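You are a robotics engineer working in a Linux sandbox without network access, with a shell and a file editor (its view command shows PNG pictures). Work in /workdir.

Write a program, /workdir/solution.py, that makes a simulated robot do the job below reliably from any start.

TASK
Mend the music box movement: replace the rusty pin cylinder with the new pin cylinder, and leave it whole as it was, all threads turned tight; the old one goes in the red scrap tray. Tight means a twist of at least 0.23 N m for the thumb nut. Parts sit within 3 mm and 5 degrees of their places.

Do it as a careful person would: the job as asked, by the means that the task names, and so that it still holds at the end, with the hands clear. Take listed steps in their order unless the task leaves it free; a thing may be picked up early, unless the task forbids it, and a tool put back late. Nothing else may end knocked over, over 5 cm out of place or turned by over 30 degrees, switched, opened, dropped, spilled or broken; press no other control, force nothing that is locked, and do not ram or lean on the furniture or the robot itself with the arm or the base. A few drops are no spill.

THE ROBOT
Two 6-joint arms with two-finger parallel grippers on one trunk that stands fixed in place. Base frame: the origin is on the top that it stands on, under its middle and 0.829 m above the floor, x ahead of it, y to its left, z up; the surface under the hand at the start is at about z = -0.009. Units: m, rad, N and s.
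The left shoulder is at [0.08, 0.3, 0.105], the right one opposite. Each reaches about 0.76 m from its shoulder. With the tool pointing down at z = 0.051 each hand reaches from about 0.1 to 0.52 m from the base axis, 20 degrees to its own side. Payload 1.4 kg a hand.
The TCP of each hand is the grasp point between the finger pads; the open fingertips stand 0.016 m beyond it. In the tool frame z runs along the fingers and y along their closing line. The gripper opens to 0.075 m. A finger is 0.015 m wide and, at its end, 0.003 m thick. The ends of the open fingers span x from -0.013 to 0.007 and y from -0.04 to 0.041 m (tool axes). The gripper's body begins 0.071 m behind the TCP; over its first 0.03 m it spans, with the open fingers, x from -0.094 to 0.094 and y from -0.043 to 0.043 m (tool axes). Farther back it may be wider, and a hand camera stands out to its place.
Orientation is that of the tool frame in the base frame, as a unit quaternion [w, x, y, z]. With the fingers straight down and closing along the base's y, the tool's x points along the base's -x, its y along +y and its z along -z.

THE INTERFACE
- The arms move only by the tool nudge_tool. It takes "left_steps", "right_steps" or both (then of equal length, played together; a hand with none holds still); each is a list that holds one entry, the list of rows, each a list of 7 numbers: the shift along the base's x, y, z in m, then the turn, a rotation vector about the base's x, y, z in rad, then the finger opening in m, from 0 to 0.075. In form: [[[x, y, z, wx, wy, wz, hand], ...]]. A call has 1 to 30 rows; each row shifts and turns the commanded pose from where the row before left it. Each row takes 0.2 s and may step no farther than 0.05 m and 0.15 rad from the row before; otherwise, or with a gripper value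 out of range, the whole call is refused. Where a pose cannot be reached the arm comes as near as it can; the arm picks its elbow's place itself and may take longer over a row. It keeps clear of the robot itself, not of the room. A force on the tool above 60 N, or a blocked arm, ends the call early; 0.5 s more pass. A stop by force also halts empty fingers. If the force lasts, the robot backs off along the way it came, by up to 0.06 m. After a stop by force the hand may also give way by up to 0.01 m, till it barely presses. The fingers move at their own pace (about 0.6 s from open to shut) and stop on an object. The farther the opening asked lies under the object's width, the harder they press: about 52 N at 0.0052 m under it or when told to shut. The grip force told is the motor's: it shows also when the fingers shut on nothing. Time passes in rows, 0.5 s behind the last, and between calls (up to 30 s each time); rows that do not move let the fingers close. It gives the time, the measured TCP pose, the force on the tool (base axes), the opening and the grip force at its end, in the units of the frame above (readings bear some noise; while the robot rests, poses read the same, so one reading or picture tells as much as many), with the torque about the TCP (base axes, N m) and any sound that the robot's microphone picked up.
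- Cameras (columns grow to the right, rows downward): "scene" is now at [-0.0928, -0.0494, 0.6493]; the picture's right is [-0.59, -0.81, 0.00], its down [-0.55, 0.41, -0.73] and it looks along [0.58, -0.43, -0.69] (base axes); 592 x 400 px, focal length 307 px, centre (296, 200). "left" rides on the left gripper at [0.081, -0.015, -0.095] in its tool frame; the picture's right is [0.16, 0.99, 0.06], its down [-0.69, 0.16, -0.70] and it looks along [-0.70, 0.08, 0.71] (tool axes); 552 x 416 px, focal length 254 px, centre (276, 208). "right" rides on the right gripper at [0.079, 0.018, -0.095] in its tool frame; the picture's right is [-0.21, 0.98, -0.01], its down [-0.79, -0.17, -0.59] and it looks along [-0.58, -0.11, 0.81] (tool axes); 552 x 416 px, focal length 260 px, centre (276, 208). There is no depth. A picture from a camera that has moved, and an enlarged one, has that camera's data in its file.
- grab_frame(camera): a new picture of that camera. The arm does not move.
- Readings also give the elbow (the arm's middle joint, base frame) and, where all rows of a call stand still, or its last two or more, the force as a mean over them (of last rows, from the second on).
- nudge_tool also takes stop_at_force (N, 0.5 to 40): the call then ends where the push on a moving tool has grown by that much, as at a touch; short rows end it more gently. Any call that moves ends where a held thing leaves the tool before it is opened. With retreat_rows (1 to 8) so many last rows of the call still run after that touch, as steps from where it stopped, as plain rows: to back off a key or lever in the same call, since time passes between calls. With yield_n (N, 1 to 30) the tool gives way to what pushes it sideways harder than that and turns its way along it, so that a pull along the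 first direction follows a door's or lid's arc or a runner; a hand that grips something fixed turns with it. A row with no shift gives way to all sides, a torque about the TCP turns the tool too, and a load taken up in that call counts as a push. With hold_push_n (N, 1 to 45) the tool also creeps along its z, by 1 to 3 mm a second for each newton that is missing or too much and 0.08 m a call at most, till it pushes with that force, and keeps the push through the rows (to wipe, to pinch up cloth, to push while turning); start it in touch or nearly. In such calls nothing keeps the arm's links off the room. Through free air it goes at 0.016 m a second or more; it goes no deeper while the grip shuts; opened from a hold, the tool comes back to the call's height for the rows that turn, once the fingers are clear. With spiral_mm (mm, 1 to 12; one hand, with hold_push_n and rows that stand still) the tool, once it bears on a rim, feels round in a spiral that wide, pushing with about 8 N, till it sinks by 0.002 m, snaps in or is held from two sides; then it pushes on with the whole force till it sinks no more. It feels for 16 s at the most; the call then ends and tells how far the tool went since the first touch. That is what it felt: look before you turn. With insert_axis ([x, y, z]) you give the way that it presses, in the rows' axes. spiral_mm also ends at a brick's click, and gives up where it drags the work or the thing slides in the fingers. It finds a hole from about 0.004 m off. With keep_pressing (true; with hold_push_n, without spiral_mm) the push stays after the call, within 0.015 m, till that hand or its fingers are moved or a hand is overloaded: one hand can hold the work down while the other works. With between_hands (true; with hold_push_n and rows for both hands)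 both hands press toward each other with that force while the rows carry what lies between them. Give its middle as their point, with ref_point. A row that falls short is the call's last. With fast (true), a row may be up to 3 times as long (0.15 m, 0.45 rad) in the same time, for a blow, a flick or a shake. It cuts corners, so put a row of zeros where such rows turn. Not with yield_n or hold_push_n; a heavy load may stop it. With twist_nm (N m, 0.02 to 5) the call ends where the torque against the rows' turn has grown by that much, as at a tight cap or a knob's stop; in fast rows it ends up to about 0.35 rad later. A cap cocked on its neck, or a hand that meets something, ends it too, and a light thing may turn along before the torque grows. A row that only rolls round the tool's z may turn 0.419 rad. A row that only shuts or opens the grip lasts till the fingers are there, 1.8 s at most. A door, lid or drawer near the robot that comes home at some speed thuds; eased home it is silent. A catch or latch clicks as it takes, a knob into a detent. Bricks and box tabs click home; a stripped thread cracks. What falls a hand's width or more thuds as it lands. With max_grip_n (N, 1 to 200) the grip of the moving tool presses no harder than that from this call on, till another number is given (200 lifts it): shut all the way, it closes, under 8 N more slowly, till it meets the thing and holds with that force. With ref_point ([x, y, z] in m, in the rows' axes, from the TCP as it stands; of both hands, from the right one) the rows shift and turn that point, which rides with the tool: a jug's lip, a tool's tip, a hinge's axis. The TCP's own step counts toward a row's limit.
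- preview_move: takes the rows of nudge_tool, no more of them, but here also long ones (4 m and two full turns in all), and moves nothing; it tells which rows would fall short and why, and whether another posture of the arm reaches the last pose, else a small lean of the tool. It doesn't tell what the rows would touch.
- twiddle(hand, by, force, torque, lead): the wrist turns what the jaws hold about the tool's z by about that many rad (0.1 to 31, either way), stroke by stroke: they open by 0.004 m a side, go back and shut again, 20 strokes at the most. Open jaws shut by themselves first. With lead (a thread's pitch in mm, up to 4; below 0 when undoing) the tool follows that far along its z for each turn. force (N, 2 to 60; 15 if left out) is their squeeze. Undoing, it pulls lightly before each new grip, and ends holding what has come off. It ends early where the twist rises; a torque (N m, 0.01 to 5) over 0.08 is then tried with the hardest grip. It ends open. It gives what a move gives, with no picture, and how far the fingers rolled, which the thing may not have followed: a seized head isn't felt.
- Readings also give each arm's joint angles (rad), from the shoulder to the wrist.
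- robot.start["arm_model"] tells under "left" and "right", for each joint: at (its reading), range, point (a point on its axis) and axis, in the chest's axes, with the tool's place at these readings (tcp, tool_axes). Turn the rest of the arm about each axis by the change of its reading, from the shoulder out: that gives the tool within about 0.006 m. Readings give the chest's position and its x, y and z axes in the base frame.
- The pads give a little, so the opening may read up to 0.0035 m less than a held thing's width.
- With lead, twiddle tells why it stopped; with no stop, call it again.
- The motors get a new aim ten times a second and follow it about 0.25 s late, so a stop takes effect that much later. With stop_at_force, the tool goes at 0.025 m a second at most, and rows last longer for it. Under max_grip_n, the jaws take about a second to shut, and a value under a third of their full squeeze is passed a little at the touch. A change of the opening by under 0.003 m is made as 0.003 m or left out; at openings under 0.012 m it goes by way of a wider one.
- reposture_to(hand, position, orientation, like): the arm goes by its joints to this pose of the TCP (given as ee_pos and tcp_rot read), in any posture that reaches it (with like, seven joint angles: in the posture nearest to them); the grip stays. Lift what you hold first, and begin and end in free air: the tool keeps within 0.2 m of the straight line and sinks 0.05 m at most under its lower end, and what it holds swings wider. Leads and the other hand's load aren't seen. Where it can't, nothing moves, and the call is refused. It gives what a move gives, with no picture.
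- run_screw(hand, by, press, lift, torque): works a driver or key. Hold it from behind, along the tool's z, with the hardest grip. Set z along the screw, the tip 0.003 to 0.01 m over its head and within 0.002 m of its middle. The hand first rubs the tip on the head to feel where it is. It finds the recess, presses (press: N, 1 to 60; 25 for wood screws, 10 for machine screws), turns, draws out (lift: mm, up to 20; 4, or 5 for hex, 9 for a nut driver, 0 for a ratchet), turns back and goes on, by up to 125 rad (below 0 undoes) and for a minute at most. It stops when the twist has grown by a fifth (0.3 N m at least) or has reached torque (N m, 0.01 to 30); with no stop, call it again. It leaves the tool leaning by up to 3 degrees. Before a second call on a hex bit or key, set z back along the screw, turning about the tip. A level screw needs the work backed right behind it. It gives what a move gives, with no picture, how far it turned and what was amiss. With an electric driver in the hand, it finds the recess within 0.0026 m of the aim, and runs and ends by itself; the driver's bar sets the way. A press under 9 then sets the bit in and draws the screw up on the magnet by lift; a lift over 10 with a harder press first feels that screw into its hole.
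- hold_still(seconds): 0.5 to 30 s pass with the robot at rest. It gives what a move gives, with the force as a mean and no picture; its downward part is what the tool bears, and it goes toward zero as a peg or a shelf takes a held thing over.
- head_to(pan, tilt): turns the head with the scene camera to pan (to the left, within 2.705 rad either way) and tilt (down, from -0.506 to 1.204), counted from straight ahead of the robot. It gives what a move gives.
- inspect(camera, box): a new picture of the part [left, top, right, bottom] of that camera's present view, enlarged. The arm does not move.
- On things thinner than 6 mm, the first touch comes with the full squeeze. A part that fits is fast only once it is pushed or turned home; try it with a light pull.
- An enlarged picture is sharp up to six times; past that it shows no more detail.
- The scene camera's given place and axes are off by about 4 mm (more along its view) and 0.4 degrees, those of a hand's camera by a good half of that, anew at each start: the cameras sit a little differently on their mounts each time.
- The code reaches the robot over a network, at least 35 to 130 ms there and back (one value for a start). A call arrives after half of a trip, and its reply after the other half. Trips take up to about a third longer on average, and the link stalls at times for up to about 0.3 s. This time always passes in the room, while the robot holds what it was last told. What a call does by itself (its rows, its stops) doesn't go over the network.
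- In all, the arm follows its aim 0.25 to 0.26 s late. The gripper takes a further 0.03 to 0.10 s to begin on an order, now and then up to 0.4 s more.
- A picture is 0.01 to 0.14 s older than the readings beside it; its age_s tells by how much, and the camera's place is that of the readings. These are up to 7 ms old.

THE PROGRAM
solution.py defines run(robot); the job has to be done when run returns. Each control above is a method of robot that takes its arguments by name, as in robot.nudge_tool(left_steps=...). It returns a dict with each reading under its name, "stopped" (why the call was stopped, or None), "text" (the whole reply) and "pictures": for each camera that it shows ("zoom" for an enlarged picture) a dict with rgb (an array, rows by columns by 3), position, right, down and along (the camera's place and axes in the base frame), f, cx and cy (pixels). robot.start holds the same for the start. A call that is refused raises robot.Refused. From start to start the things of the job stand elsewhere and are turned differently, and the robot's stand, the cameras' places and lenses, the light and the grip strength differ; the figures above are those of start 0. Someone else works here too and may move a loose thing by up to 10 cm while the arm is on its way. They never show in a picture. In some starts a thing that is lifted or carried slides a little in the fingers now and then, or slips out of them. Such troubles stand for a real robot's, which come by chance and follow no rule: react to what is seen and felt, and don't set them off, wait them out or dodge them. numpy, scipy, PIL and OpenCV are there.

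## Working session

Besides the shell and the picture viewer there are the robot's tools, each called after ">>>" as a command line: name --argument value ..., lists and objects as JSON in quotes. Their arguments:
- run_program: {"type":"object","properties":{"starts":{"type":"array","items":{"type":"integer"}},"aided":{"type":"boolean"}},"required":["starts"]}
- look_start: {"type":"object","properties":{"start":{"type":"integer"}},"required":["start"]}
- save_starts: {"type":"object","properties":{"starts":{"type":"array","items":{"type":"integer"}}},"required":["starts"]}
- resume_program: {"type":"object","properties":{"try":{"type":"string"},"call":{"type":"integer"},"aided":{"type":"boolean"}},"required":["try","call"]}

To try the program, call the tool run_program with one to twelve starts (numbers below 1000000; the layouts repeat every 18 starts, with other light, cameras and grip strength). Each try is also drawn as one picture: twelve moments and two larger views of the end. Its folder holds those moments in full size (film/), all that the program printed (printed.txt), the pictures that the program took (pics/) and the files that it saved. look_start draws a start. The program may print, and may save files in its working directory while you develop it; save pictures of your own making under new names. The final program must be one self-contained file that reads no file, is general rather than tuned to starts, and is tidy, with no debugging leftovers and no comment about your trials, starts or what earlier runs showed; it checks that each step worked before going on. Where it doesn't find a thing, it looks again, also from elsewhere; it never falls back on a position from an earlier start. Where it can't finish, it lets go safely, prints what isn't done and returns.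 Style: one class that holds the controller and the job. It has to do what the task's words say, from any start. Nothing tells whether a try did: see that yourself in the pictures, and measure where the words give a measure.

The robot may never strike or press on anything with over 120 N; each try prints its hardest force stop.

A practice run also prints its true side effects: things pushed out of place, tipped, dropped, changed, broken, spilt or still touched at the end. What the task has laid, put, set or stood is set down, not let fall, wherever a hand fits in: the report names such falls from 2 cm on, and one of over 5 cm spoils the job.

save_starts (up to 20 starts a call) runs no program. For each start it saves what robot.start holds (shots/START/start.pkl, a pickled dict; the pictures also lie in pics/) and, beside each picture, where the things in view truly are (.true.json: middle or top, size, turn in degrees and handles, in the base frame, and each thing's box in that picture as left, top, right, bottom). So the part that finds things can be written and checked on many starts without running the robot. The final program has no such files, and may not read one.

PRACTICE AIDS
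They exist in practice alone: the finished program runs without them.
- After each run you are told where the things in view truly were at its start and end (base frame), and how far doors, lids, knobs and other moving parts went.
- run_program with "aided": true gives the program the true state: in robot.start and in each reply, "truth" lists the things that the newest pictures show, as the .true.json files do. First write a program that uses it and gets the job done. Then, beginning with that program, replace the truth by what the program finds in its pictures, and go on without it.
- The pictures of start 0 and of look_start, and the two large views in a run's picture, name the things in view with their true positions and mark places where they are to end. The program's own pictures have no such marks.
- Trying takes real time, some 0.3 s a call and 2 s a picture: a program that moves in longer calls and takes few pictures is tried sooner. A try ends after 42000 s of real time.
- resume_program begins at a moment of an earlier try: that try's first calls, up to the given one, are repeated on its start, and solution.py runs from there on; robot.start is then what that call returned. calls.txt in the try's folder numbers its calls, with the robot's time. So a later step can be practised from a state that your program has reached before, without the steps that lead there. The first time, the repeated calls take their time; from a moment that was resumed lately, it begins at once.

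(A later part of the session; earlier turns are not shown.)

>>> run_program --starts '[4,25,15,2]' --aided true

```text
start 4: the program ran to its end; ended at 576 s after 314 calls; force stops 0; side effects: none; picture: runs/070_start4/film.png
truly, at the start (base frame, m): new pin cylinder middle [0.395, -0.307, 0.025], turned -82.0 degrees; bearing keeper middle [0.369, -0.109, 0.059], turned -82.0 degrees; thumb nut middle [0.351, -0.048, 0.061], turned 93.0 degrees; thumb nut middle [0.369, -0.172, 0.059], turned -82.0 degrees; rusty pin cylinder middle [0.36, -0.11, 0.045], turned -82.0 degrees; red scrap tray top [0.301, -0.317, 0.006], turned -82.0 degrees; roller heater lid middle [0.471, 0.294, 0.096], turned to -0.0 degrees (shut 0.0, open 95.0); roller heater middle [0.472, 0.294, 0.03], turned -82.0 degrees; roller heater switch middle [0.413, 0.21, 0.023], turned to -0.0 degrees (shut 0.0, open 50.0); red scrap tray middle [0.301, -0.317, 0.01], turned -82.0 degrees; hot roller middle [0.294, 0.375, 0.025], turned 98.0 degrees; repair board middle [0.331, -0.196, 0.012], turned -82.0 degrees; hair dryer middle [0.282, 0.282, 0.03], turned -82.0 degrees; hair dryer cord middle [0.498, 0.446, 0.05]; curling wand cord middle [0.582, -0.358, 0.044]; cleaner start button middle [0.354, 0.474, 0.02], slid to -0.0 (shut 0.0, open 0.003)
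truly, at the end (base frame, m): new pin cylinder middle [0.395, -0.307, 0.025], turned -82.0 degrees; bearing keeper middle [0.369, -0.11, 0.058], turned -81.0 degrees; thumb nut middle [0.351, -0.05, 0.061], turned 93.0 degrees; thumb nut middle [0.29, -0.215, 0.008], turned -97.0 degrees; rusty pin cylinder middle [0.36, -0.111, 0.045], turned -82.0 degrees; red scrap tray top [0.301, -0.318, 0.006], turned -82.0 degrees; roller heater lid middle [0.471, 0.294, 0.096], turned to -0.0 degrees (shut 0.0, open 95.0); roller heater middle [0.472, 0.294, 0.03], turned -82.0 degrees; roller heater switch middle [0.413, 0.21, 0.023], turned to -0.0 degrees (shut 0.0, open 50.0); red scrap tray middle [0.301, -0.318, 0.01], turned -82.0 degrees; hot roller middle [0.294, 0.375, 0.025], turned 98.0 degrees; hair dryer middle [0.282, 0.282, 0.03], turned -82.0 degrees; repair board middle [0.331, -0.196, 0.012], turned -82.0 degrees; hair dryer cord middle [0.498, 0.446, 0.05]; curling wand switch middle [0.332, -0.479, 0.039], turned to -0.0 degrees (shut 0.0, open 50.0); cleaner start button middle [0.354, 0.474, 0.02], slid to -0.0 (shut 0.0, open 0.003)
truly, parts that move: roller heater lid turns from 0 (shut) to 95 (open) degrees: -0 at the start, -0 to -0 on the way, -0 at the end; roller heater switch turns from 0 (shut) to 50 (open) degrees: -0 at the start, -0 to -0 on the way, -0 at the end; cleaner start button slides from 0 (shut) to 3 (open) mm: -0 at the start, -0 to -0 on the way, -0 at the end; wax heat dial turns from 0 (shut) to 140 (open) degrees: 0 at the start, 0 to 0 on the way, 0 at the end; hair dryer switch turns from 0 (shut) to 50 (open) degrees: -0 at the start, -0 to -0 on the way, -0 at the end; curling wand switch turns from 0 (shut) to 50 (open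) degrees: -0 at the start, -0 to -0 on the way, -0 at the end

start 25: the program ran to its end; ended at 634 s after 382 calls; force stops 0; side effects: none; picture: runs/070_start25/film.png
truly, at the start (base frame, m): new pin cylinder middle [0.335, -0.4, 0.03], turned -92.0 degrees; bearing keeper middle [0.343, -0.2, 0.064], turned -92.0 degrees; thumb nut middle [0.336, -0.137, 0.065], turned -171.0 degrees; thumb nut middle [0.333, -0.263, 0.065], turned -92.0 degrees; rusty pin cylinder middle [0.334, -0.2, 0.05], turned -92.0 degrees; hot roller middle [0.363, 0.298, 0.03], turned 106.0 degrees; hair dryer switch middle [0.344, 0.232, 0.047], turned to -0.0 degrees (shut 0.0, open 50.0); nail lamp button middle [0.52, -0.311, 0.108], slid to -0.0 (shut 0.0, open 0.003); cleaner start button middle [0.429, 0.376, 0.025], slid to -0.0 (shut 0.0, open 0.003); nail lamp middle [0.502, -0.256, 0.052], turned -92.0 degrees; music box movement middle [0.329, -0.2, 0.039], turned -92.0 degrees; hair dryer middle [0.325, 0.199, 0.035], turned -92.0 degrees; repair board middle [0.291, -0.28, 0.017], turned -92.0 degrees; roller heater lid middle [0.514, 0.179, 0.101], turned to -0.0 degrees (shut 0.0, open 95.0); ultrasonic cleaner lid middle [0.502, 0.424, 0.099], turned to -0.0 degrees (shut 0.0, open 100.0); hair dryer cord middle [0.566, 0.324, 0.055]
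truly, at the end (base frame, m): new pin cylinder middle [0.335, -0.401, 0.03], turned -92.0 degrees; bearing keeper middle [0.343, -0.201, 0.064], turned -92.0 degrees; thumb nut middle [0.336, -0.138, 0.065], turned -171.0 degrees; thumb nut middle [0.212, -0.206, 0.019], turned -136.0 degrees; rusty pin cylinder middle [0.333, -0.201, 0.05], turned -92.0 degrees; red scrap tray top [0.24, -0.395, 0.011], turned -92.0 degrees; hot roller middle [0.363, 0.298, 0.03], turned 106.0 degrees; hair dryer switch middle [0.344, 0.232, 0.047], turned to -0.0 degrees (shut 0.0, open 50.0); cleaner start button middle [0.429, 0.376, 0.025], slid to -0.0 (shut 0.0, open 0.003); repair board middle [0.291, -0.28, 0.017], turned -92.0 degrees; music box movement middle [0.328, -0.201, 0.039], turned -92.0 degrees; hair dryer middle [0.325, 0.199, 0.035], turned -92.0 degrees; roller heater lid middle [0.514, 0.179, 0.101], turned to -0.0 degrees (shut 0.0, open 95.0); ultrasonic cleaner lid middle [0.502, 0.424, 0.099], turned to -0.0 degrees (shut 0.0, open 100.0); red scrap tray middle [0.24, -0.395, 0.015], turned -92.0 degrees; hair dryer cord middle [0.566, 0.324, 0.055]
truly, parts that move: hair dryer switch turns from 0 (shut) to 50 (open) degrees: -0 at the start, -0 to -0 on the way, -0 at the end; nail lamp button slides from 0 (shut) to 3 (open) mm: -0 at the start, -0 to -0 on the way, -0 at the end; cleaner start button slides from 0 (shut) to 3 (open) mm: -0 at the start, -0 to -0 on the way, -0 at the end; roller heater lid turns from 0 (shut) to 95 (open) degrees: -0 at the start, -0 to -0 on the way, -0 at the end; ultrasonic cleaner lid turns from 0 (shut) to 100 (open) degrees: -0 at the start, -0 to -0 on the way, -0 at the end; wax heat dial turns from 0 (shut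) to 140 (open) degrees: 0 at the start, 0 to 0 on the way, 0 at the end; curling wand switch turns from 0 (shut) to 50 (open) degrees: -0 at the start, -0 to -0 on the way, -0 at the end; roller heater switch turns from 0 (shut) to 50 (open) degrees: -0 at the start, -0 to -0 on the way, -0 at the end
SKIP every try with the key side nut failed

start 15: the program ran to its end; ended at 662 s after 362 calls; force stops 0; side effects: none; picture: runs/070_start15/film.png
truly, at the start (base frame, m): new pin cylinder middle [0.41, -0.32, 0.031], turned -79.0 degrees; bearing keeper middle [0.365, -0.144, 0.065], turned -76.0 degrees; thumb nut middle [0.341, -0.084, 0.068], turned 107.0 degrees; thumb nut middle [0.371, -0.209, 0.066], turned -76.0 degrees; rusty pin cylinder middle [0.356, -0.146, 0.051], turned -76.0 degrees; red scrap tray top [0.314, -0.336, 0.012], turned -79.0 degrees; roller heater lid middle [0.451, 0.287, 0.101], turned to -0.0 degrees (shut 0.0, open 95.0); roller heater middle [0.452, 0.288, 0.035], turned -79.0 degrees; roller heater switch middle [0.398, 0.2, 0.028], turned to -0.0 degrees (shut 0.0, open 50.0); red scrap tray middle [0.314, -0.336, 0.016], turned -79.0 degrees; repair board middle [0.338, -0.21, 0.017], turned -79.0 degrees; hair dryer cord middle [0.47, 0.44, 0.055]; music box movement middle [0.351, -0.147, 0.04], turned -76.0 degrees; hair dryer middle [0.263, 0.265, 0.036], turned -79.0 degrees; nail lamp button middle [0.569, -0.189, 0.109], slid to -0.0 (shut 0.0, open 0.003); cleaner start button middle [0.324, 0.461, 0.025], slid to -0.0 (shut 0.0, open 0.003)
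truly, at the end (base frame, m): new pin cylinder middle [0.41, -0.32, 0.031], turned -79.0 degrees; bearing keeper middle [0.366, -0.144, 0.065], turned -76.0 degrees; thumb nut middle [0.341, -0.084, 0.068], turned 107.0 degrees; thumb nut middle [0.249, -0.061, 0.014], turned 48.0 degrees; rusty pin cylinder middle [0.357, -0.147, 0.051], turned -76.0 degrees; red scrap tray top [0.314, -0.336, 0.012], turned -79.0 degrees; roller heater lid middle [0.451, 0.287, 0.101], turned to -0.0 degrees (shut 0.0, open 95.0); roller heater middle [0.452, 0.288, 0.035], turned -79.0 degrees; roller heater switch middle [0.398, 0.2, 0.028], turned to -0.0 degrees (shut 0.0, open 50.0); red scrap tray middle [0.314, -0.336, 0.016], turned -79.0 degrees; hair dryer switch middle [0.273, 0.3, 0.047], turned to -0.0 degrees (shut 0.0, open 50.0); repair board middle [0.338, -0.21, 0.017], turned -79.0 degrees; hot roller middle [0.269, 0.358, 0.03], turned 101.0 degrees; hair dryer cord middle [0.47, 0.44, 0.055]; hair dryer middle [0.263, 0.265, 0.036], turned -79.0 degrees; music box movement middle [0.352, -0.148, 0.04], turned -76.0 degrees
truly, parts that move: roller heater lid turns from 0 (shut) to 95 (open) degrees: -0 at the start, -0 to -0 on the way, -0 at the end; roller heater switch turns from 0 (shut) to 50 (open) degrees: -0 at the start, -0 to -0 on the way, -0 at the end; nail lamp button slides from 0 (shut) to 3 (open) mm: -0 at the start, -0 to -0 on the way, -0 at the end; cleaner start button slides from 0 (shut) to 3 (open) mm: -0 at the start, -0 to -0 on the way, -0 at the end; hair dryer switch turns from 0 (shut) to 50 (open) degrees: -0 at the start, -0 to -0 on the way, -0 at the end; wax heat dial turns from 0 (shut) to 140 (open) degrees: 0 at the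 start, 0 to 0 on the way, 0 at the end

start 2: the program ran to its end; ended at 555 s after 309 calls; force stops 0; side effects: none; picture: runs/070_start2/film.png
truly, at the start (base frame, m): new pin cylinder middle [0.383, -0.37, 0.021], turned -86.0 degrees; bearing keeper middle [0.35, -0.187, 0.055], turned -99.0 degrees; thumb nut middle [0.351, -0.123, 0.056], turned -99.0 degrees; thumb nut middle [0.331, -0.248, 0.057], turned 146.0 degrees; rusty pin cylinder middle [0.341, -0.185, 0.042], turned -99.0 degrees; red scrap tray top [0.287, -0.375, 0.002], turned -86.0 degrees; hair dryer switch middle [0.323, 0.26, 0.038], turned to -0.0 degrees (shut 0.0, open 50.0); roller heater lid middle [0.498, 0.225, 0.092], turned to -0.0 degrees (shut 0.0, open 95.0); hot roller middle [0.326, 0.317, 0.021], turned 94.0 degrees; repair board middle [0.326, -0.254, 0.008], turned -86.0 degrees; cleaner start button middle [0.393, 0.413, 0.016], slid to -0.0 (shut 0.0, open 0.003); nail lamp button middle [0.557, -0.261, 0.1], slid to -0.0 (shut 0.0, open 0.003); roller heater middle [0.499, 0.226, 0.026], turned -86.0 degrees; hair dryer middle [0.309, 0.226, 0.027], turned -86.0 degrees; music box movement middle [0.335, -0.184, 0.03], turned -99.0 degrees; hair dryer cord middle [0.535, 0.375, 0.046]
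truly, at the end (base frame, m): new pin cylinder middle [0.383, -0.37, 0.021], turned -86.0 degrees; bearing keeper middle [0.35, -0.186, 0.055], turned -99.0 degrees; thumb nut middle [0.351, -0.122, 0.056], turned -99.0 degrees; thumb nut middle [0.252, -0.262, 0.005], turned 106.0 degrees; rusty pin cylinder middle [0.341, -0.185, 0.042], turned -99.0 degrees; red scrap tray top [0.287, -0.375, 0.002], turned -85.0 degrees; hair dryer switch middle [0.323, 0.26, 0.038], turned to -0.0 degrees (shut 0.0, open 50.0); roller heater lid middle [0.498, 0.225, 0.092], turned to -0.0 degrees (shut 0.0, open 95.0); hot roller middle [0.326, 0.317, 0.021], turned 94.0 degrees; repair board middle [0.326, -0.255, 0.008], turned -86.0 degrees; cleaner start button middle [0.393, 0.413, 0.016], slid to -0.0 (shut 0.0, open 0.003); red scrap tray middle [0.287, -0.375, 0.006], turned -85.0 degrees; roller heater middle [0.499, 0.226, 0.026], turned -86.0 degrees; hair dryer middle [0.309, 0.226, 0.027], turned -86.0 degrees; music box movement middle [0.336, -0.184, 0.03], turned -99.0 degrees; hair dryer cord middle [0.535, 0.375, 0.046]
truly, parts that move: hair dryer switch turns from 0 (shut) to 50 (open) degrees: -0 at the start, -0 to -0 on the way, -0 at the end; roller heater lid turns from 0 (shut) to 95 (open) degrees: -0 at the start, -0 to -0 on the way, -0 at the end; cleaner start button slides from 0 (shut) to 3 (open) mm: -0 at the start, -0 to -0 on the way, -0 at the end; nail lamp button slides from 0 (shut) to 3 (open) mm: -0 at the start, -0 to -0 on the way, -0 at the end; roller heater switch turns from 0 (shut) to 50 (open) degrees: -0 at the start, -0 to -0 on the way, -0 at the end; ultrasonic cleaner lid turns from 0 (shut) to 100 (open) degrees: -0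 at the start, -0 to -0 on the way, -0 at the end; wax heat dial turns from 0 (shut) to 140 (open) degrees: 0 at the start, 0 to 0 on the way, 0 at the end
```

```bash
cd /workdir && ./fl 070
```

```text
== 070_start15
 
overturn: GRIP 89 lean -40 head 52 D F114 t 90 T[248 -88 19] t90; GRIP 114 lean -1 head -18 D F135 t 179 T[281 -207 14] t180; 
again: GRIP 135 lean -40 head -23 GRIP 151 lean 8 head 11 BLOCKED F171 t 89 T[235 -67 20] t90; GRIP 171 lean -30 head 11 GRIP 190 lean 8 head 56 NW F215 t 0 T[236 -73 14] t0; GRIP 215 lean 0 head 53 the slipped out of the fingers F231 t 0 T[227 -65 14] t0; GRIP 231 lean 0 head 55 
overturn: GRIP 248 lean -40 head 52 D F272 t 90 T[283 -201 20] t90; GRIP 272 lean 1 head 130 D F291 t 179 T[267 -144 14] t180; 
again: GRIP 291 lean -39 head -39 NW F318 t 89 T[233 -47 20] t90; GRIP 318 lean 19 head 13 NW F343 t 0 T[247 -69 14] t0; GRIP 343 lean 0 head 52 
== 070_start2
 
overturn: GRIP 93 lean -40 head 54 D F114 t 90 T[260 -155 10] t90; GRIP 114 lean -1 head -15 D F136 t 179 T[254 -154 5] t180; 
again: GRIP 136 lean -40 head -38 GRIP 153 lean 21 head 138 NW F180 t 0 T[239 -258 5] t0; GRIP 180 lean 0 head 15 
overturn: GRIP 198 lean -40 head 58 D F222 t 90 T[266 -129 11] t90; GRIP 222 lean -1 head -19 D F243 t 179 T[257 -167 5] t180; 
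again: GRIP 243 lean -40 head -36 GRIP 260 lean 8 head -9 NW F289 t 0 T[270 -92 5] t0; GRIP 289 lean 0 head 69 
== 070_start25
 
overturn: GRIP 90 lean -40 head -42 D F113 t 89 T[239 -216 19] t90; GRIP 113 lean -1 head -29 D F134 t 179 T[252 -187 13] t180; 
again: GRIP 134 lean -40 head -29 GRIP 152 lean 20 head -45 BLOCKED F184 t 116 T[212 -206 19] t90; GRIP 184 lean -36 head -2 NW F208 t 112 T[212 -206 19] t90; GRIP 208 lean -2 head -1 NW F234 t 70 T[212 -206 19] t90; no hand can take the as it seems to lie F310 t 115 T[212 -206 19] t90; no hand can take the as it seems to lie F320 t 115 T[212 -206 19] t90; no hand can take the as it seems to lie F330 t 63 T[212 -206 19] t90; no hand can take the as it seems to lie F340 t 64 T[212 -206 19] t90; no hand can take the as it seems to lie F350 t 115 T[212 -206 19] t90; no hand can take the as it seems to lie F360 t 115 T[212 -206 19] t90; no hand can take the as it seems to lie F370 t 115 T[212 -206 19] t90; no hand can take the as it seems to lie F380 t 63 T[212 -206 19] t90; no hand can take the as it seems to lie SKIP every try with the failed 
== 070_start4
 
overturn: GRIP 90 lean -40 head 43 D F113 t 88 T[273 -121 14] t90; GRIP 113 lean 0 head 113 D F133 t 179 T[271 -151 8] t180; 
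again: GRIP 133 lean -40 head -36 #145OOR GRIP 150 lean 9 head 8 #151OOR NW F177 t 0 T[288 -210 8] t0; GRIP 177 lean 0 head 22 
overturn: GRIP 194 lean -40 head 21 the slipped out of the fingers F211 t 0 T[300 -229 8] t0; GRIP 211 lean -40 head -50 D F232 t 89 T[268 -164 14] t90; GRIP 232 lean 0 head -63 D F253 t 179 T[269 -136 8] t180; 
again: GRIP 253 lean -40 head -39 GRIP 270 lean 0 head -38 NW F295 t 0 T[282 -202 8] t0; GRIP 295 lean 0 head 25 
```

```bash
cd /workdir && ls && cat mk.sh final.sh && wc -l src/*.py && cat src/d_job.py
```

```text
__pycache__
devlib.py
dk
dl
exp.py
exp_162.py
exp_drop.py
exp_flip.py
exp_full.py
exp_keeper.py
final.sh
fl
lg
lgs
mk.sh
pics
runs
shots
solution.py
solution_055.py
solution_061.py
solution_064.py
src
src_bak032
src_bak035
src_bak036
src_bak044
src_bak045
src_bak050
src_bak055
src_bak061
src_bak064
start0
tools
#!/bin/bash
cd /workdir; cat src/a_geom.py src/b_parts.py src/c_job.py src/d_job.py src/z_dev.py exp.py > solution.py; python3 -m py_compile solution.py; date
#!/bin/bash
# builds the final, self-contained solution.py
cd /workdir; python3 - <<'PY'
text = ''.join(open('src/%s.py' % n).read() for n in ('a_geom', 'b_parts', 'c_job', 'd_job'))
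out = []
for line in text.split('\n'):
    if line.endswith('# DEV'): continue
    if line.endswith('# DEV1'): line = line[4:-len('  # DEV1')]
    out.append(line)
head = open('src/head.txt').read()
open('solution.py', 'w').write(head + '\n'.join(out).rstrip('\n') + '\n\n\ndef run(robot):\n    Repair(robot).work()\n')
PY
python3 -m py_compile solution.py; grep -nE "DEV|self\.log|traceback|pickle|open\(" solution.py; wc solution.py; date
   459 src/a_geom.py
    61 src/b_parts.py
   520 src/c_job.py
   705 src/d_job.py
   133 src/x_core.py
     9 src/y_setup.py
    80 src/z_dev.py
  1967 total

    def over(self, name, points):
        """Whether all these points lie over the board, the tray or the movement."""
        base, local = self.shape(name)[0]["corners"], carry(inverse(self.frame(name)), points)
        return np.all(((base.min(0) < local) & (local < base.max(0)))[..., :2])

    def behind(self, point):
        """Whether a place is among the things behind the board."""
        return carry(inverse(self.frame("board")), point)[0] > AROUND[0]["corners"][:, 0].min()

    def ground(self, point):
        """The height of the tray's floor, the mat or the table at this place."""
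        return self.mat + (0.003 if self.over("tray", point) else 0 if self.over("board", point) else -0.0075)

    def likely_places(self, name, view):
        """Where the view shows something like this part lying on the mat, in the tray or beside the board."""
        beside = lattice(0.14, 0.24, 0.01)
        beside = beside[np.any(np.abs(beside) > (0.11, 0.2, 1), 1)]
        mat, beside = (carry(self.frame("board"), points) for points in (lattice(0.08, 0.17), beside))
        grounds = [mat[clearance(mat[:, None], [(self.tray, self.frame("tray"))]) > 0.005], beside,
                   carry(self.frame("tray"), lattice(0.03, 0.06))]
        middle = np.r_[self.frame("hand")[:2, 3], self.mat + self.stance(name)[2, 3]]
        yaws = [0] if name in NUTS else np.arange(48) * np.pi / 24
        known = self.screens(name) + [(self.shape("board")[2:], self.frame("board"))]
        places = standing_out(view, self.shape(name), middle, yaws, known, grounds)
        heights = [middle[2] + self.ground(place[:3, 3]) - self.mat for place in places]
        return [pose(on_level(view, project(view, place[:3, 3]), z), place) for place, z in zip(places, heights)]

    def own_colour(self, name, view):
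        """Whether a cylinder shows its own colour and not the other's: brass is yellower and shinier than rust."""
        if name not in CYLINDERS:
            return True
        barrel = carry(self.frame(name), lattice(0.008, 0.024, 0.004))
        barrel = barrel[shown(view, barrel, self.screens(name))]
        if not len(barrel):
            return False
        red, leaf, blue = np.float32(pick(view["rgb"], project(view, barrel))).T
        hue, shine = np.median((leaf - blue) / np.maximum(red - blue, 5)), np.percentile(leaf - blue, 90)
        return (hue * shine > 28) == (name == "new cylinder")

    def look_for(self, name, *where):
        """A new picture in which the edges of all other things are discounted."""
        view = self.look(*where)
        discount(view, self.bodies(name), self.screens(name))
        return view

    def sighting(self, name, view):
        """A part's pose as noted, and how surely the view shows it there. It has to rest on something."""
        shape, frame = self.shape(name), self.frame(name)
        points = carry(frame, skin(shape))
        gap = min(points[:, 2].min() - self.ground(frame[:3, 3]), clearance(points, self.bodies(name)))
        possible = abs(gap) < 0.012 and not self.behind(frame[:3, 3])
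        return frame, own_support(view, shape, frame, self.screens(name)) * possible * self.own_colour(name, view)

    def confirm(self, name, sightings):
        """Takes a close look at the best of these sightings."""
        for frame, support in sorted(sightings, key=second, reverse=True)[:2]:
            self.note(name, frame)
            self.log('sighting', frame[:3, 3] * 1000, 'tilt %d %.2f' % (np.degrees(np.arccos(frame[2, 2])), support))  # DEV
            if support > SEEN - 0.1:
                self.hover(frame)
                if self.sighting(name, self.tell_ends(name))[1] > SEEN:
                    return True
        return False

    def lying_level(self, name, view, places):
        """Sightings of a part that lies level at any of these places, or in the cradle."""
        if name in CYLINDERS:
            places = [place @ flat(0, end) for end in (0, np.pi)
                      for place in (*places, self.frame("board") @ pose(CRADLE * self.scale))]
        for place in places:
            self.note(name, place)
            if self.measure(name, view, shift=0.004, lean=0.03, yaw=0.1):
                yield self.sighting(name, view)

    def lying_anyhow(self, name, place):
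        """Sightings of a part near a place, however it has fallen there, and also on top of the movement."""
        shape, reach = self.shape(name), 0.045
        heights = [self.ground(place)]
        if clearance(np.array([[*place[:2], self.mat]]), [(self.shape("movement"), self.frame("movement"))]) < reach:
            heights += [self.mat + 0.021, self.mat + 0.042]
        spots = [(*place[:2], height) for height in heights]
        self.hover(pose(place))
        view, others = self.look_for(name, spots, reach + 0.01 + 0.6 * PARTS[name].end), self.screens(name)
        for spin in TUMBLES[name]:
            stance, count = self.stance(name, (*spin, 0)), 1 + 15 * np.sin(spin[1]) if name in NUTS else 90
            guesses = [flat(spot, yaw) @ stance for spot in spots for yaw in np.arange(0, 6.28, 6.29 / round(count))]
            for start in search(view, shape, guesses, reach, others[-1:], 8):
                self.note(name, fit([view], shape, start, np.repeat([0.006, 0.15], 3), others, (8, 5, 5, 3, 2))[0])
                yield self.sighting(name, view)

    def find(self, name):
        """Looks for a part that is not where it was: at its seat, in the cradle, and wherever it may lie."""
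        last = self.frame(name)
        self.spread()
        with suppress(RuntimeError):
            view = self.overlook()
            self.note(name, self.seat(name, PARTS[name].loose / 2), "movement")
            if self.own_colour(name, view) and self.measure(name, lean=0.03) > SEEN + 0.05:
                return
        self.note(name, last, "room")
        tried, on_top = [], carry(self.frame("movement") @ pose((-0.01, 0, 0)), lattice(0.025, 0.05, 0.05))
        for _ in self.lookouts(name):
            view = self.look_for(name)
            self.measure("board", view, shift=0.008)
            self.spot_tray(view)
            places = self.likely_places(name, view)
            if self.confirm(name, self.lying_level(name, view, places)):
                return
            places = [*(frame[:3, 3] for frame in (last, *places)), *on_top]
            for place in sorted(places, key=lambda place: length(place[:2] - last[:2, 3])):
                if all(length(place[:2] - other[:2]) > 0.025 for other in tried) and not self.behind(place):
                    tried.append(place)
                    if self.confirm(name, self.lying_anyhow(name, place)):
                        return
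        raise RuntimeError(f"the {name} is not in sight")

    def see(self, name, view=None, **leeway):
        if not self.measure(name, view, **leeway):
            raise LookupError(f"the {name} is not where it was")

    def tell_ends(self, name):
        """Makes sure which way round a part lies: a cylinder's gear, a nut's collar, the keeper's knob."""
        shape, frame = self.shape(name), self.frame(name)
        view, others = self.look_for(name, corners(shape, frame)), self.screens(name)
        middle = shape[0]["corners"].mean(0)
        guesses = [frame @ pose(middle, turn(spin)) @ pose(-middle) for spin in ((0, 0, 0), *FLIPS[name])]
        fits = [best_fit(view, shape, [guess, *search(view, shape, [guess], 0.01, others, 3, False)],
                         np.repeat([0.004, 0.08], 3), others) for guess in guesses]
        least = 0.55 if name == "keeper" else 0  # the knob's edges have to show clearly; a collar's are faint
        merits = [(support - least) * len(outline(view, shape, found, others)[0]) for found, support in fits]
        self.note(name, fits[np.argmax(merits)][0])
        f, s = self.sighting(name, view); self.log('ends', [(round(f[1], 2), len(outline(view, shape, f[0], others)[0])) for f in fits], f[:3, 3] * 1000, 'tilt %d own %.2f' % (np.degrees(np.arccos(f[2, 2])), s))  # DEV
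        return view

    # ------------------------------------------------------------ planning

    def width(self, name):
        return PARTS[name].width * self.scale

    def opening(self, name):
        return self.width(name) + 0.014

    def grip(self, name, yaw, along=0.0, lean=0.0):
        """The hand's pose in a part's axes."""
        handle = pose(PARTS[name].handle * self.scale + (0, along, 0), hand_down(yaw) @ turn((0, -lean, 0)))
        return handle @ pose(PARTS[name].deep * self.scale * UP - TIPS)

    def pinches(self, frame, leans):
        """The ways to hold the overturned keeper by its raised bar, at best by the bar's two faces."""
        for lean, side, yaw in product(leans, SIDES, SIDES):
            bar = pose(BAR * (1, side, 1) * self.scale, turn((0, lean, 0)) @ hand_down(yaw * np.pi / 2))
            if (frame @ bar)[2, 2] < -np.cos(LEAN + 0.13):
                yield abs(wrap(lean - np.pi / 2)), bar @ pose(0.005 * UP - TIPS)

    def off_ground(self, name, grip):
        """A grip raised so far that the fingertips stay over what the part lies on."""
        frame = self.level(name)
        lowest, tips = (corners(*body)[:, 2].min() for body in (
            (self.shape(name), frame), (fingers(self.width(name), True), frame @ grip)))
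        return inverse(frame) @ shifted(frame @ grip, max(lowest + 1.5 * MM - tips, 0) * UP)

    def grips(self, name, leans):
        """The ways to hold a part as it lies, each with how awkward it is, the handiest first."""
        frame, alongs = self.level(name), [0]
        if name in CYLINDERS:
            yaws, alongs = [(0, side * np.pi / 2) for side in SIDES], (0, 0.008, -0.008, 0.016)
        else:
            handy = self.bearing(frame) - yaw_of(frame) if name in NUTS else 0
            yaws = [(0.3 * abs(yaw), handy + yaw) for yaw in np.arange(-8, 8) * np.pi / 8]
            if abs(frame[2, 2]) < 0.99:
                yaws += [(0, np.arctan2(frame[2, 1], frame[2, 0]) + end) for end in (0, np.pi)]
        ways = [(cost + 10 * abs(along) + 0.8 * abs(lean) + (abs(lean) > RIGHTING), self.grip(name, yaw, along, lean))
                for cost, yaw in yaws for along in alongs for lean in leans]
        ways = [(cost + 2 * abs(askew), self.off_ground(name, grip)) for cost, grip in ways
                for _, askew, upright, _ in [(frame @ grip)[2]] if abs(askew) < 0.4 and upright < -np.cos(LEAN)]
        if name == "keeper" and frame[2, 2] < -0.5:
            ways = self.pinches(frame, leans)
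        return sorted(ways, key=lambda way: way[0])

    def best_arm(self, plan, name):
        """Goes on with the arm for which a plan has the most merit, and gives that arm's plan."""
        present, merits = self.arm, {}
        for side, self.arm in self.arms.items():
            merits[side] = plan(name)[0] * (1.5 if self.arm is present else 1)
        self.arm = present
        self.log('merits', name, merits)  # DEV
        if max(merits.values()) <= 0:
            return None
        self.use(max(merits, key=merits.get))
        return plan(name)[1]

    def plan_sweep(self, name):
        """The widest run of headings through which the hand can turn a nut on its stud: its width and its ends."""
        top = self.seat(name, PARTS[name].way_in[0] - 0.003) @ self.grip(name, 0)
        runs = groupby(self.bearing(top) + np.linspace(-1.95, 1.95, 27),
                       lambda yaw: self.reaches(pose(top[:3, 3], hand_down(yaw))))
        widest = max((list(run) for reached, run in runs if reached), key=len, default=[0])
        return widest[-1] - widest[0], (widest[0], widest[-1])

    def plan_grip(self, name, targets=(), leans=np.arange(-18, 18) * np.pi / 18):
        """The grip with room for the hand from which it can bring a part to one of the targets: its merit, and it."""
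        frame, bodies, best = self.level(name), self.obstacles(name), (0, None)
        plate = [(self.shape(name)[:1] + self.shape(name)[2:], frame)] if name == "keeper" else []
        hand = np.r_[hand_skin(self.opening(name), 0.005), skin(fingers(self.width(name), True))]
        for cost, grip in self.grips(name, leans):
            if 1.5 * np.exp(-cost) <= best[0]:
                break
            goal = frame @ grip
            gap = min(clearance(carry(goal, hand), bodies), clearance(carry(goal, hand), plate) + 0.002)
            roll = max(abs(self.roll(goal)), min((abs(self.roll(t @ grip)) for t in targets), default=0))
            failures = [between(goal, self.frame("movement") @ other) * np.repeat([40, 1], 3) for other in self.failed]
            cost += max(roll - 1.6, 0) + sum(length(failure) < 0.6 for failure in failures)
            merit = (min(gap / 0.005, 1) + 0.5) * np.exp(-cost)
            moves = PARTS[name].way_in[0] * UP, -0.03 * goal[:3, 2] * [1, 1, 0]
            if merit > best[0] and all(self.reaches(shifted(goal, move)) for move in moves) and (
                    not targets or any(self.reaches(target @ grip) for target in targets)):
                best = merit, grip
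        return best

    def plan_fitting(self, name):
        """Like plan_grip, for a part that is to go to its seat or into the tray."""
        if name in NUTS:
            merit, grip = self.plan_grip(name, leans=[0])
            return merit * self.plan_sweep(name)[0], grip if merit > 0.5 else None
        targets = self.in_tray(name, 0.005) if name == "rusty cylinder" else [self.seat(name, PARTS[name].way_in[0])]
        return self.plan_grip(name, targets, [0, 0.2])

    def in_tray(self, name, aside):
        """The ways for a cylinder to lie in the tray, so far to either side of its middle."""
        return [self.frame("tray") @ flat((side * aside, 0, 0.003), end) @ self.stance(name)
< truncated lines 290-453 >
... self.travel(self.hand_for(name, self.seat(name) @ flat((0, 0, over + 0.012), yaw)))
        for spot in 0.9 * MM * np.array([(0, 0), (0, 0), (-1, 0), (0, -1), (0, 1), (1, 0), (0, 0)]):
            self.line_up(name, flat((*spot - drift, over), yaw))
            if self.sinks(name):
                return
            drift = np.clip(drift + 0.6 * ((inverse(self.seat(name)) @ self.frame(name))[:2, 3] - spot), -0.002, 0.002)
            self.glide(self.ease()[2] + over - self.height(name))
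        raise LookupError(f"the {name} does not go into its seat")

    def sits(self, name, view=None):
        """Looks whether a part is in its seat."""
        if not self.measure(name, view or self.sight(), lean=0.03):
            return False
        shift, lean = np.split(self.misfit(name, self.seat(name)), 2)
        self.log('SITS', shift * 1000, np.degrees(lean))  # DEV
        return length(shift) < 2.5 * MM and length(lean) < 0.07

    # ------------------------------------------------------------ the threads

    def rolls(self, angle, step=0.41):
        """Rows that turn the hand about the upright through its fingertips."""
        aim = self.frame("aim") @ pose(TIPS)
        aims = [self.as_read(shifted(aim, 0, spin * UP) @ pose(-TIPS))
                for spin in np.linspace(0, angle, 1 + int(np.ceil(abs(angle) / step)))]
        return [between(a, b) for a, b in zip(aims, aims[1:])]

    def sweep(self, name):
        """Goes on with the arm that turns a nut on its stud best, and gives the headings between which it does."""
        return self.need(self.best_arm(self.plan_sweep, name), f"no hand can turn the {name}")

    def nut_grip(self, name, heading):
        return self.grip(name, heading - yaw_of(self.frame(name)))

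    def stroke(self, name, start, end, slow=False, **options):
        """Turns a nut from one heading of the hand to another, pressing the movement onto the mat, and comes back open.

        Gives the twist at the end, or None if it was stopped.
        """
        miss = rise(0.004)
        if self.arm.opening:
            miss = self.close_in(name, self.nut_grip(name, start), 2 * MM)
            self.play([0, {"push": 12}], max_grip_n=40)
        origin = self.frame("aim")
        if self.play(self.rolls(end - start, 0.145 if slow else 0.41), fast=not slow, **options):
            self.play([rise(0.002), self.opening(name)])
            return None
        twist, onward = self.reading("moment")[2], rise((end - start) * PITCH) + 0.7 * miss
        self.play([{"push": 0}, onward, self.opening(name), *self.rolls(start - end), *self.quiver(origin)], fast=True)
        return twist

    def bear_down(self, name, heading, push):
        """Grips a nut hard and presses the movement onto the mat, so that it does not turn along."""
        self.close_in(name, self.nut_grip(name, heading), 1.2 * MM)
        self.play([0, *({"push": push * third / 3} for third in (1, 2, 3))], max_grip_n=200)

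    def let_up(self, name):
        """Takes the twist off a nut, then the push, and opens the fingers."""
        untwist = self.ease() * np.r_[0, 0, 0, UP]
        self.play([untwist, {"push": self.arm.push / 2}, {"push": 0}, REST, self.opening(name)], fast=True)

    def screwed_down(self, name):
        return self.height(name) < 0.45 * PARTS[name].loose

    def run_up(self, name, first, last):
        """Unscrews a nut and takes hold of it. Tells whether it ran freely all the way."""
        self.reach(name, self.nut_grip(name, first))
        angle = np.clip(PARTS[name].loose + 2 * MM - self.height(name), MM, 7 * MM) / PITCH
        if self.screwed_down(name):
            self.bear_down(name, first, 25)
            self.play(self.rolls(0.8, 0.1))
            self.let_up(name)
            self.play(self.rolls(-0.8), fast=True)
        for _ in range(int(np.ceil(angle / (last - first)))):
            if self.stroke(name, first, last, twist_nm=0.22) is None:
                return False
        self.close_in(name, self.nut_grip(name, first))
        self.play([0, {"push": 12}], max_grip_n=40)
        if self.play(self.rolls(0.42, 0.145), twist_nm=0.18) or self.screwed_down(name):
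            self.let_up(name)
            return False
        return True

    def twist_off(self, name, angle):
        """Lifts the held nut as it turns it on. Tells whether it came off its stud, else it puts it back."""
        self.play([{"push": 0}, rise(-0.003), *self.rolls(0.45 * angle), rise(0.003)], fast=True)
        self.note(name, self.frame(name), "hand")
        rolls = self.rolls(0.55 * angle, 0.25)
        self.play(np.add(rolls, rise(0.015 / len(rolls))), fast=True)
        standing = self.sight(lean=0.03)
        self.see_held(name)
        if standing and self.height(name) > PARTS[name].loose + 0.004:
            return True
        if not self.touch_down(0.032):
            return bool(self.overlook())
        self.let_go(name, "movement")
        return False

    def undo(self, name):
        """Takes a nut off its stud. Where it catches at the thread's start, a turn the other way frees it."""
        first, last = self.sweep(name)
        for _ in range(6):
            if not self.run_up(name, first, last):
                self.stroke(name, min(first + 2, last), first, True, twist_nm=0.15)
            elif self.twist_off(name, last - first - 0.42):
                return
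        raise RuntimeError(f"the {name} does not come off")

    def run_down(self, name, first, last):
        """Screws a nut down till it bears or binds. Gives the twist that turning it freely took."""
        left, twists, stops = min(self.height(name), PARTS[name].loose) / PITCH, [0.08], 0
        while left > -6 * np.pi and stops < 2:
            left -= last - first
            twist = self.stroke(name, last, first, left < 3, twist_nm=0.15)
            if twist is not None:
                twists.append(twist)
                continue
            stops += 1
            self.settle(self.level(name) @ self.nut_grip(name, min(last, (first + last) / 2 + 0.5)))
            self.see(name, self.sight())
            if self.screwed_down(name):
                break
        return np.median(twists)

    def wrench(self, name, heading, push, idle):
        """Turns a nut on in small steps. Gives the twist that it took, and whether the fingers slid down it."""
        self.bear_down(name, heading, push)
        twists, top, slid = [0, 0], self.arm.read[2, 3], False
        while len(twists) < 8 and np.mean(twists[-2:]) < TWIST and not slid:
            self.play(self.rolls(-0.07))
            twists.append(self.reading("moment")[2] - idle)
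            slid = top - self.arm.read[2, 3] > 1.7 * MM
        self.let_up(name)
        self.log('TWISTS', push, np.round(twists[2:], 2).tolist(), round(idle, 2), 'slid' * int(slid))  # DEV
        if not self.sight(lean=0.03):
            self.overlook()
            self.reach(name, self.nut_grip(name, heading))
        return np.convolve(twists, [0.5, 0.5]).max(), slid

    def tighten(self, name, heading, idle):
        """Goes on till a nut has taken the wanted twist twice, or all that the fingers can give. Gives that twist.

        The hand presses harder where the movement turns along, and less where the fingers slip on the nut. It leaves
        off where the nut turns out to be running freely still.
        """
        push, peaks, yaws = 26, [0], [yaw_of(self.frame("movement"))]
        for attempt in range(9):
            peak, slid = self.wrench(name, heading - 0.18 * (attempt % 3), push, idle)
            yaws.append(yaw_of(self.frame("movement")))
            turned = wrap(yaws[0] - yaws[-1])
            if wrap(yaws[-2] - yaws[-1]) > 0.03:
                push = min(push + 7, 33)
            elif slid or peak < min(peaks[-1] + 0.02, TWIST):
                push = max(push - 8, 10)
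            peaks.append(peak)
            tight = min(peaks[-2:]) > TWIST or peak > TIGHT and (attempt > 3 or turned > 0.12)
            free = attempt and not slid and max(peaks) < FREE
            if tight or free or turned > 0.3:
                break
        return max(peaks)

    # ------------------------------------------------------------ the steps

    def take_off(self, name):
        if name in NUTS and self.holder(name) == "movement":
            self.undo(name)
        else:
            self.pick_up(name, self.best_arm(self.plan_grip, name))
        self.park(name)

    def lay_aside(self, name):
        """Takes a part off, unless it has come to lie out of the way already."""
        if clearance(carry(self.frame(name), skin(self.shape(name))), self.obstacles(name, *NUTS)) < 0.003:
            self.take_off(name)

    def scrapped(self, name):
        """Looks whether a cylinder lies in the tray."""
        self.spread()
        self.find_tray()
        return (self.over("tray", self.frame(name)[:3, 3]) and self.measure(name, shift=0.004, lean=0.03, yaw=0.05)
                and self.over("tray", carry(self.frame(name), np.outer(SIDES, (0, 0.05 * self.scale, 0)))))

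    def scrap(self, name):
        self.fetch(name)
        self.find_tray()
        places = [(place, abs(self.roll(self.hand_for(name, place))) + 50 * aside) for aside in (0, 0.005, 0.01)
                  for place in self.in_tray(name, aside) if self.reaches(self.hand_for(name, place))]
        if not places:
            raise LookupError("this grip does not serve at the scrap tray")
        self.set_down(name, min(places, key=second)[0])
        if not self.scrapped(name):
            raise LookupError(f"the {name} is not in the tray")

    def check_on(self, name):
        if not self.scrapped(name):
            self.scrap(name)

    def fetch(self, name):
        """Picks a part up in a grip that serves where it is to go. It may have to be laid down differently first."""
        if name == "new cylinder":
            self.spread()
            self.hover(self.frame(name))
            self.see(name, shift=0.004, lean=0.02, yaw=0.05)
            self.tell_ends(name)
        for _ in range(3):
            grip = self.best_arm(self.plan_fitting, name)
            if grip is not None:
                break
            self.take_off(name)
        self.pick_up(name, grip)

    def put_in(self, name):
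        if self.holder(name) == "movement" and self.sits(name):
            return
        self.fetch(name)
        self.insert(name)
        self.let_go(name, "movement")
        if not self.sits(name):
            raise LookupError(f"the {name} does not sit right")

    def screw_on(self, name):
        if self.holder(name) == "movement":
            self.reach(name, self.nut_grip(name, self.sweep(name)[1]))
        else:
            self.fetch(name)
        for _ in range(5):
            first, last = self.plan_sweep(name)[1]
            if self.held():
                self.insert(name, last - yaw_of(self.frame("movement")))
                self.note(name, self.level(name), "movement")
            idle = self.run_down(name, first, last)
            if not self.screwed_down(name):
                self.undo(name)
                continue
            self.twists[name] = self.tighten(name, min(last, (first + last) / 2 + 0.9), idle)
            if self.twists[name] > FREE:
                return
        raise RuntimeError(f"the {name} does not run down its thread")

    def straighten_by(self, name):
        """Where the movement has turned along with the nuts, drags one end of it back, holding that nut lightly."""
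        askew = wrap(self.first_yaw - yaw_of(self.frame("movement")))
        if abs(askew) < ASKEW:
            return
        grip = self.nut_grip(name, np.mean(self.sweep(name)))
        self.reach(name, grip)
        self.close_in(name, grip)
        self.play([0], max_grip_n=12)
        way, start = self.frame("movement")[:3, :3] @ np.cross(askew * UP, PARTS[name].seat), self.arm.read
        for _ in range(int(length(way) / 0.005) + 6):
            if between(start, self.arm.read)[:3] @ unit(way) < length(way):
                self.play([np.r_[0.005 * unit(way), 0, 0, 0]])
        self.note("movement", shifted(self.frame("movement"), way / 2, askew / 2 * UP))
        self.let_go(name, "movement")
        self.overlook()

    def look_over(self, name):
        self.spread()
        view = self.overlook()
        for piece in ("new cylinder", "keeper", *NUTS):
            self.need(self.sits(piece, view), f"the {piece} does not seem to sit right in the {name}")
        for nut, twist in self.twists.items():
            self.need(twist > TIGHT, f"the {nut} took a twist of only {twist:.2f} N m and may not be tight")

    def carry_out(self, step, name):
        """Does a step. Where that goes wrong, lays its part down or finds it, and begins the step anew."""
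        for attempt in range(12):
            try:
                if self.held():
                    self.park(name)
                elif attempt:
                    self.find(name)
                return step(name)
            except LookupError as trouble:
                print(f"Trying again: {trouble}.")
                self.log('TROUBLE', traceback.format_exc(limit=-3))  # DEV
        raise RuntimeError(f"every try with the {name} failed")

    def withdraw(self):
        """Sets down what is still held and takes the hand clear."""
        with suppress(Exception):
            for name in self.held():
                self.park(name)
        with suppress(LookupError):
            for name in self.held():
                self.touch_down(0.15)
                self.let_go(name, "room")
        self.play([self.ease(), max(self.arm.opening, 0.04)], fast=True)
        self.travel(self.arm.home)

    def work(self):
        steps = [*((self.lay_aside, name) for name in (*NUTS, "keeper")), (self.scrap, "rusty cylinder"),
                 (self.put_in, "new cylinder"), (self.put_in, "keeper"),
                 *product((self.screw_on, self.straighten_by), NUTS[::-1]),
                 (self.check_on, "rusty cylinder"), (self.look_over, "movement")]
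        steps = steps[self.done:self.until]  # DEV
        try:
            if not self.things:  # DEV
                self.survey()  # DEV1
            while steps:
                self.mark(*steps[0])  # DEV
                self.carry_out(*steps[0])
                del steps[0]
                self.done += 1  # DEV
            print("The rusty cylinder is in the tray, the new one and the keeper are in place, and the nuts are tight:",
                  " and ".join(f"{twist:.2f}" for twist in self.twists.values()), "N m.")
        except Exception as trouble:
            left = ", ".join(f"{step.__name__.replace('_', ' ')} the {name}" for step, name in steps)
            print(f"Stopped because {trouble}. Not done: {left}.")
            self.log('TROUBLE', traceback.format_exc(limit=-3))  # DEV
        if self.until is None:  # DEV
            self.withdraw()  # DEV1
```

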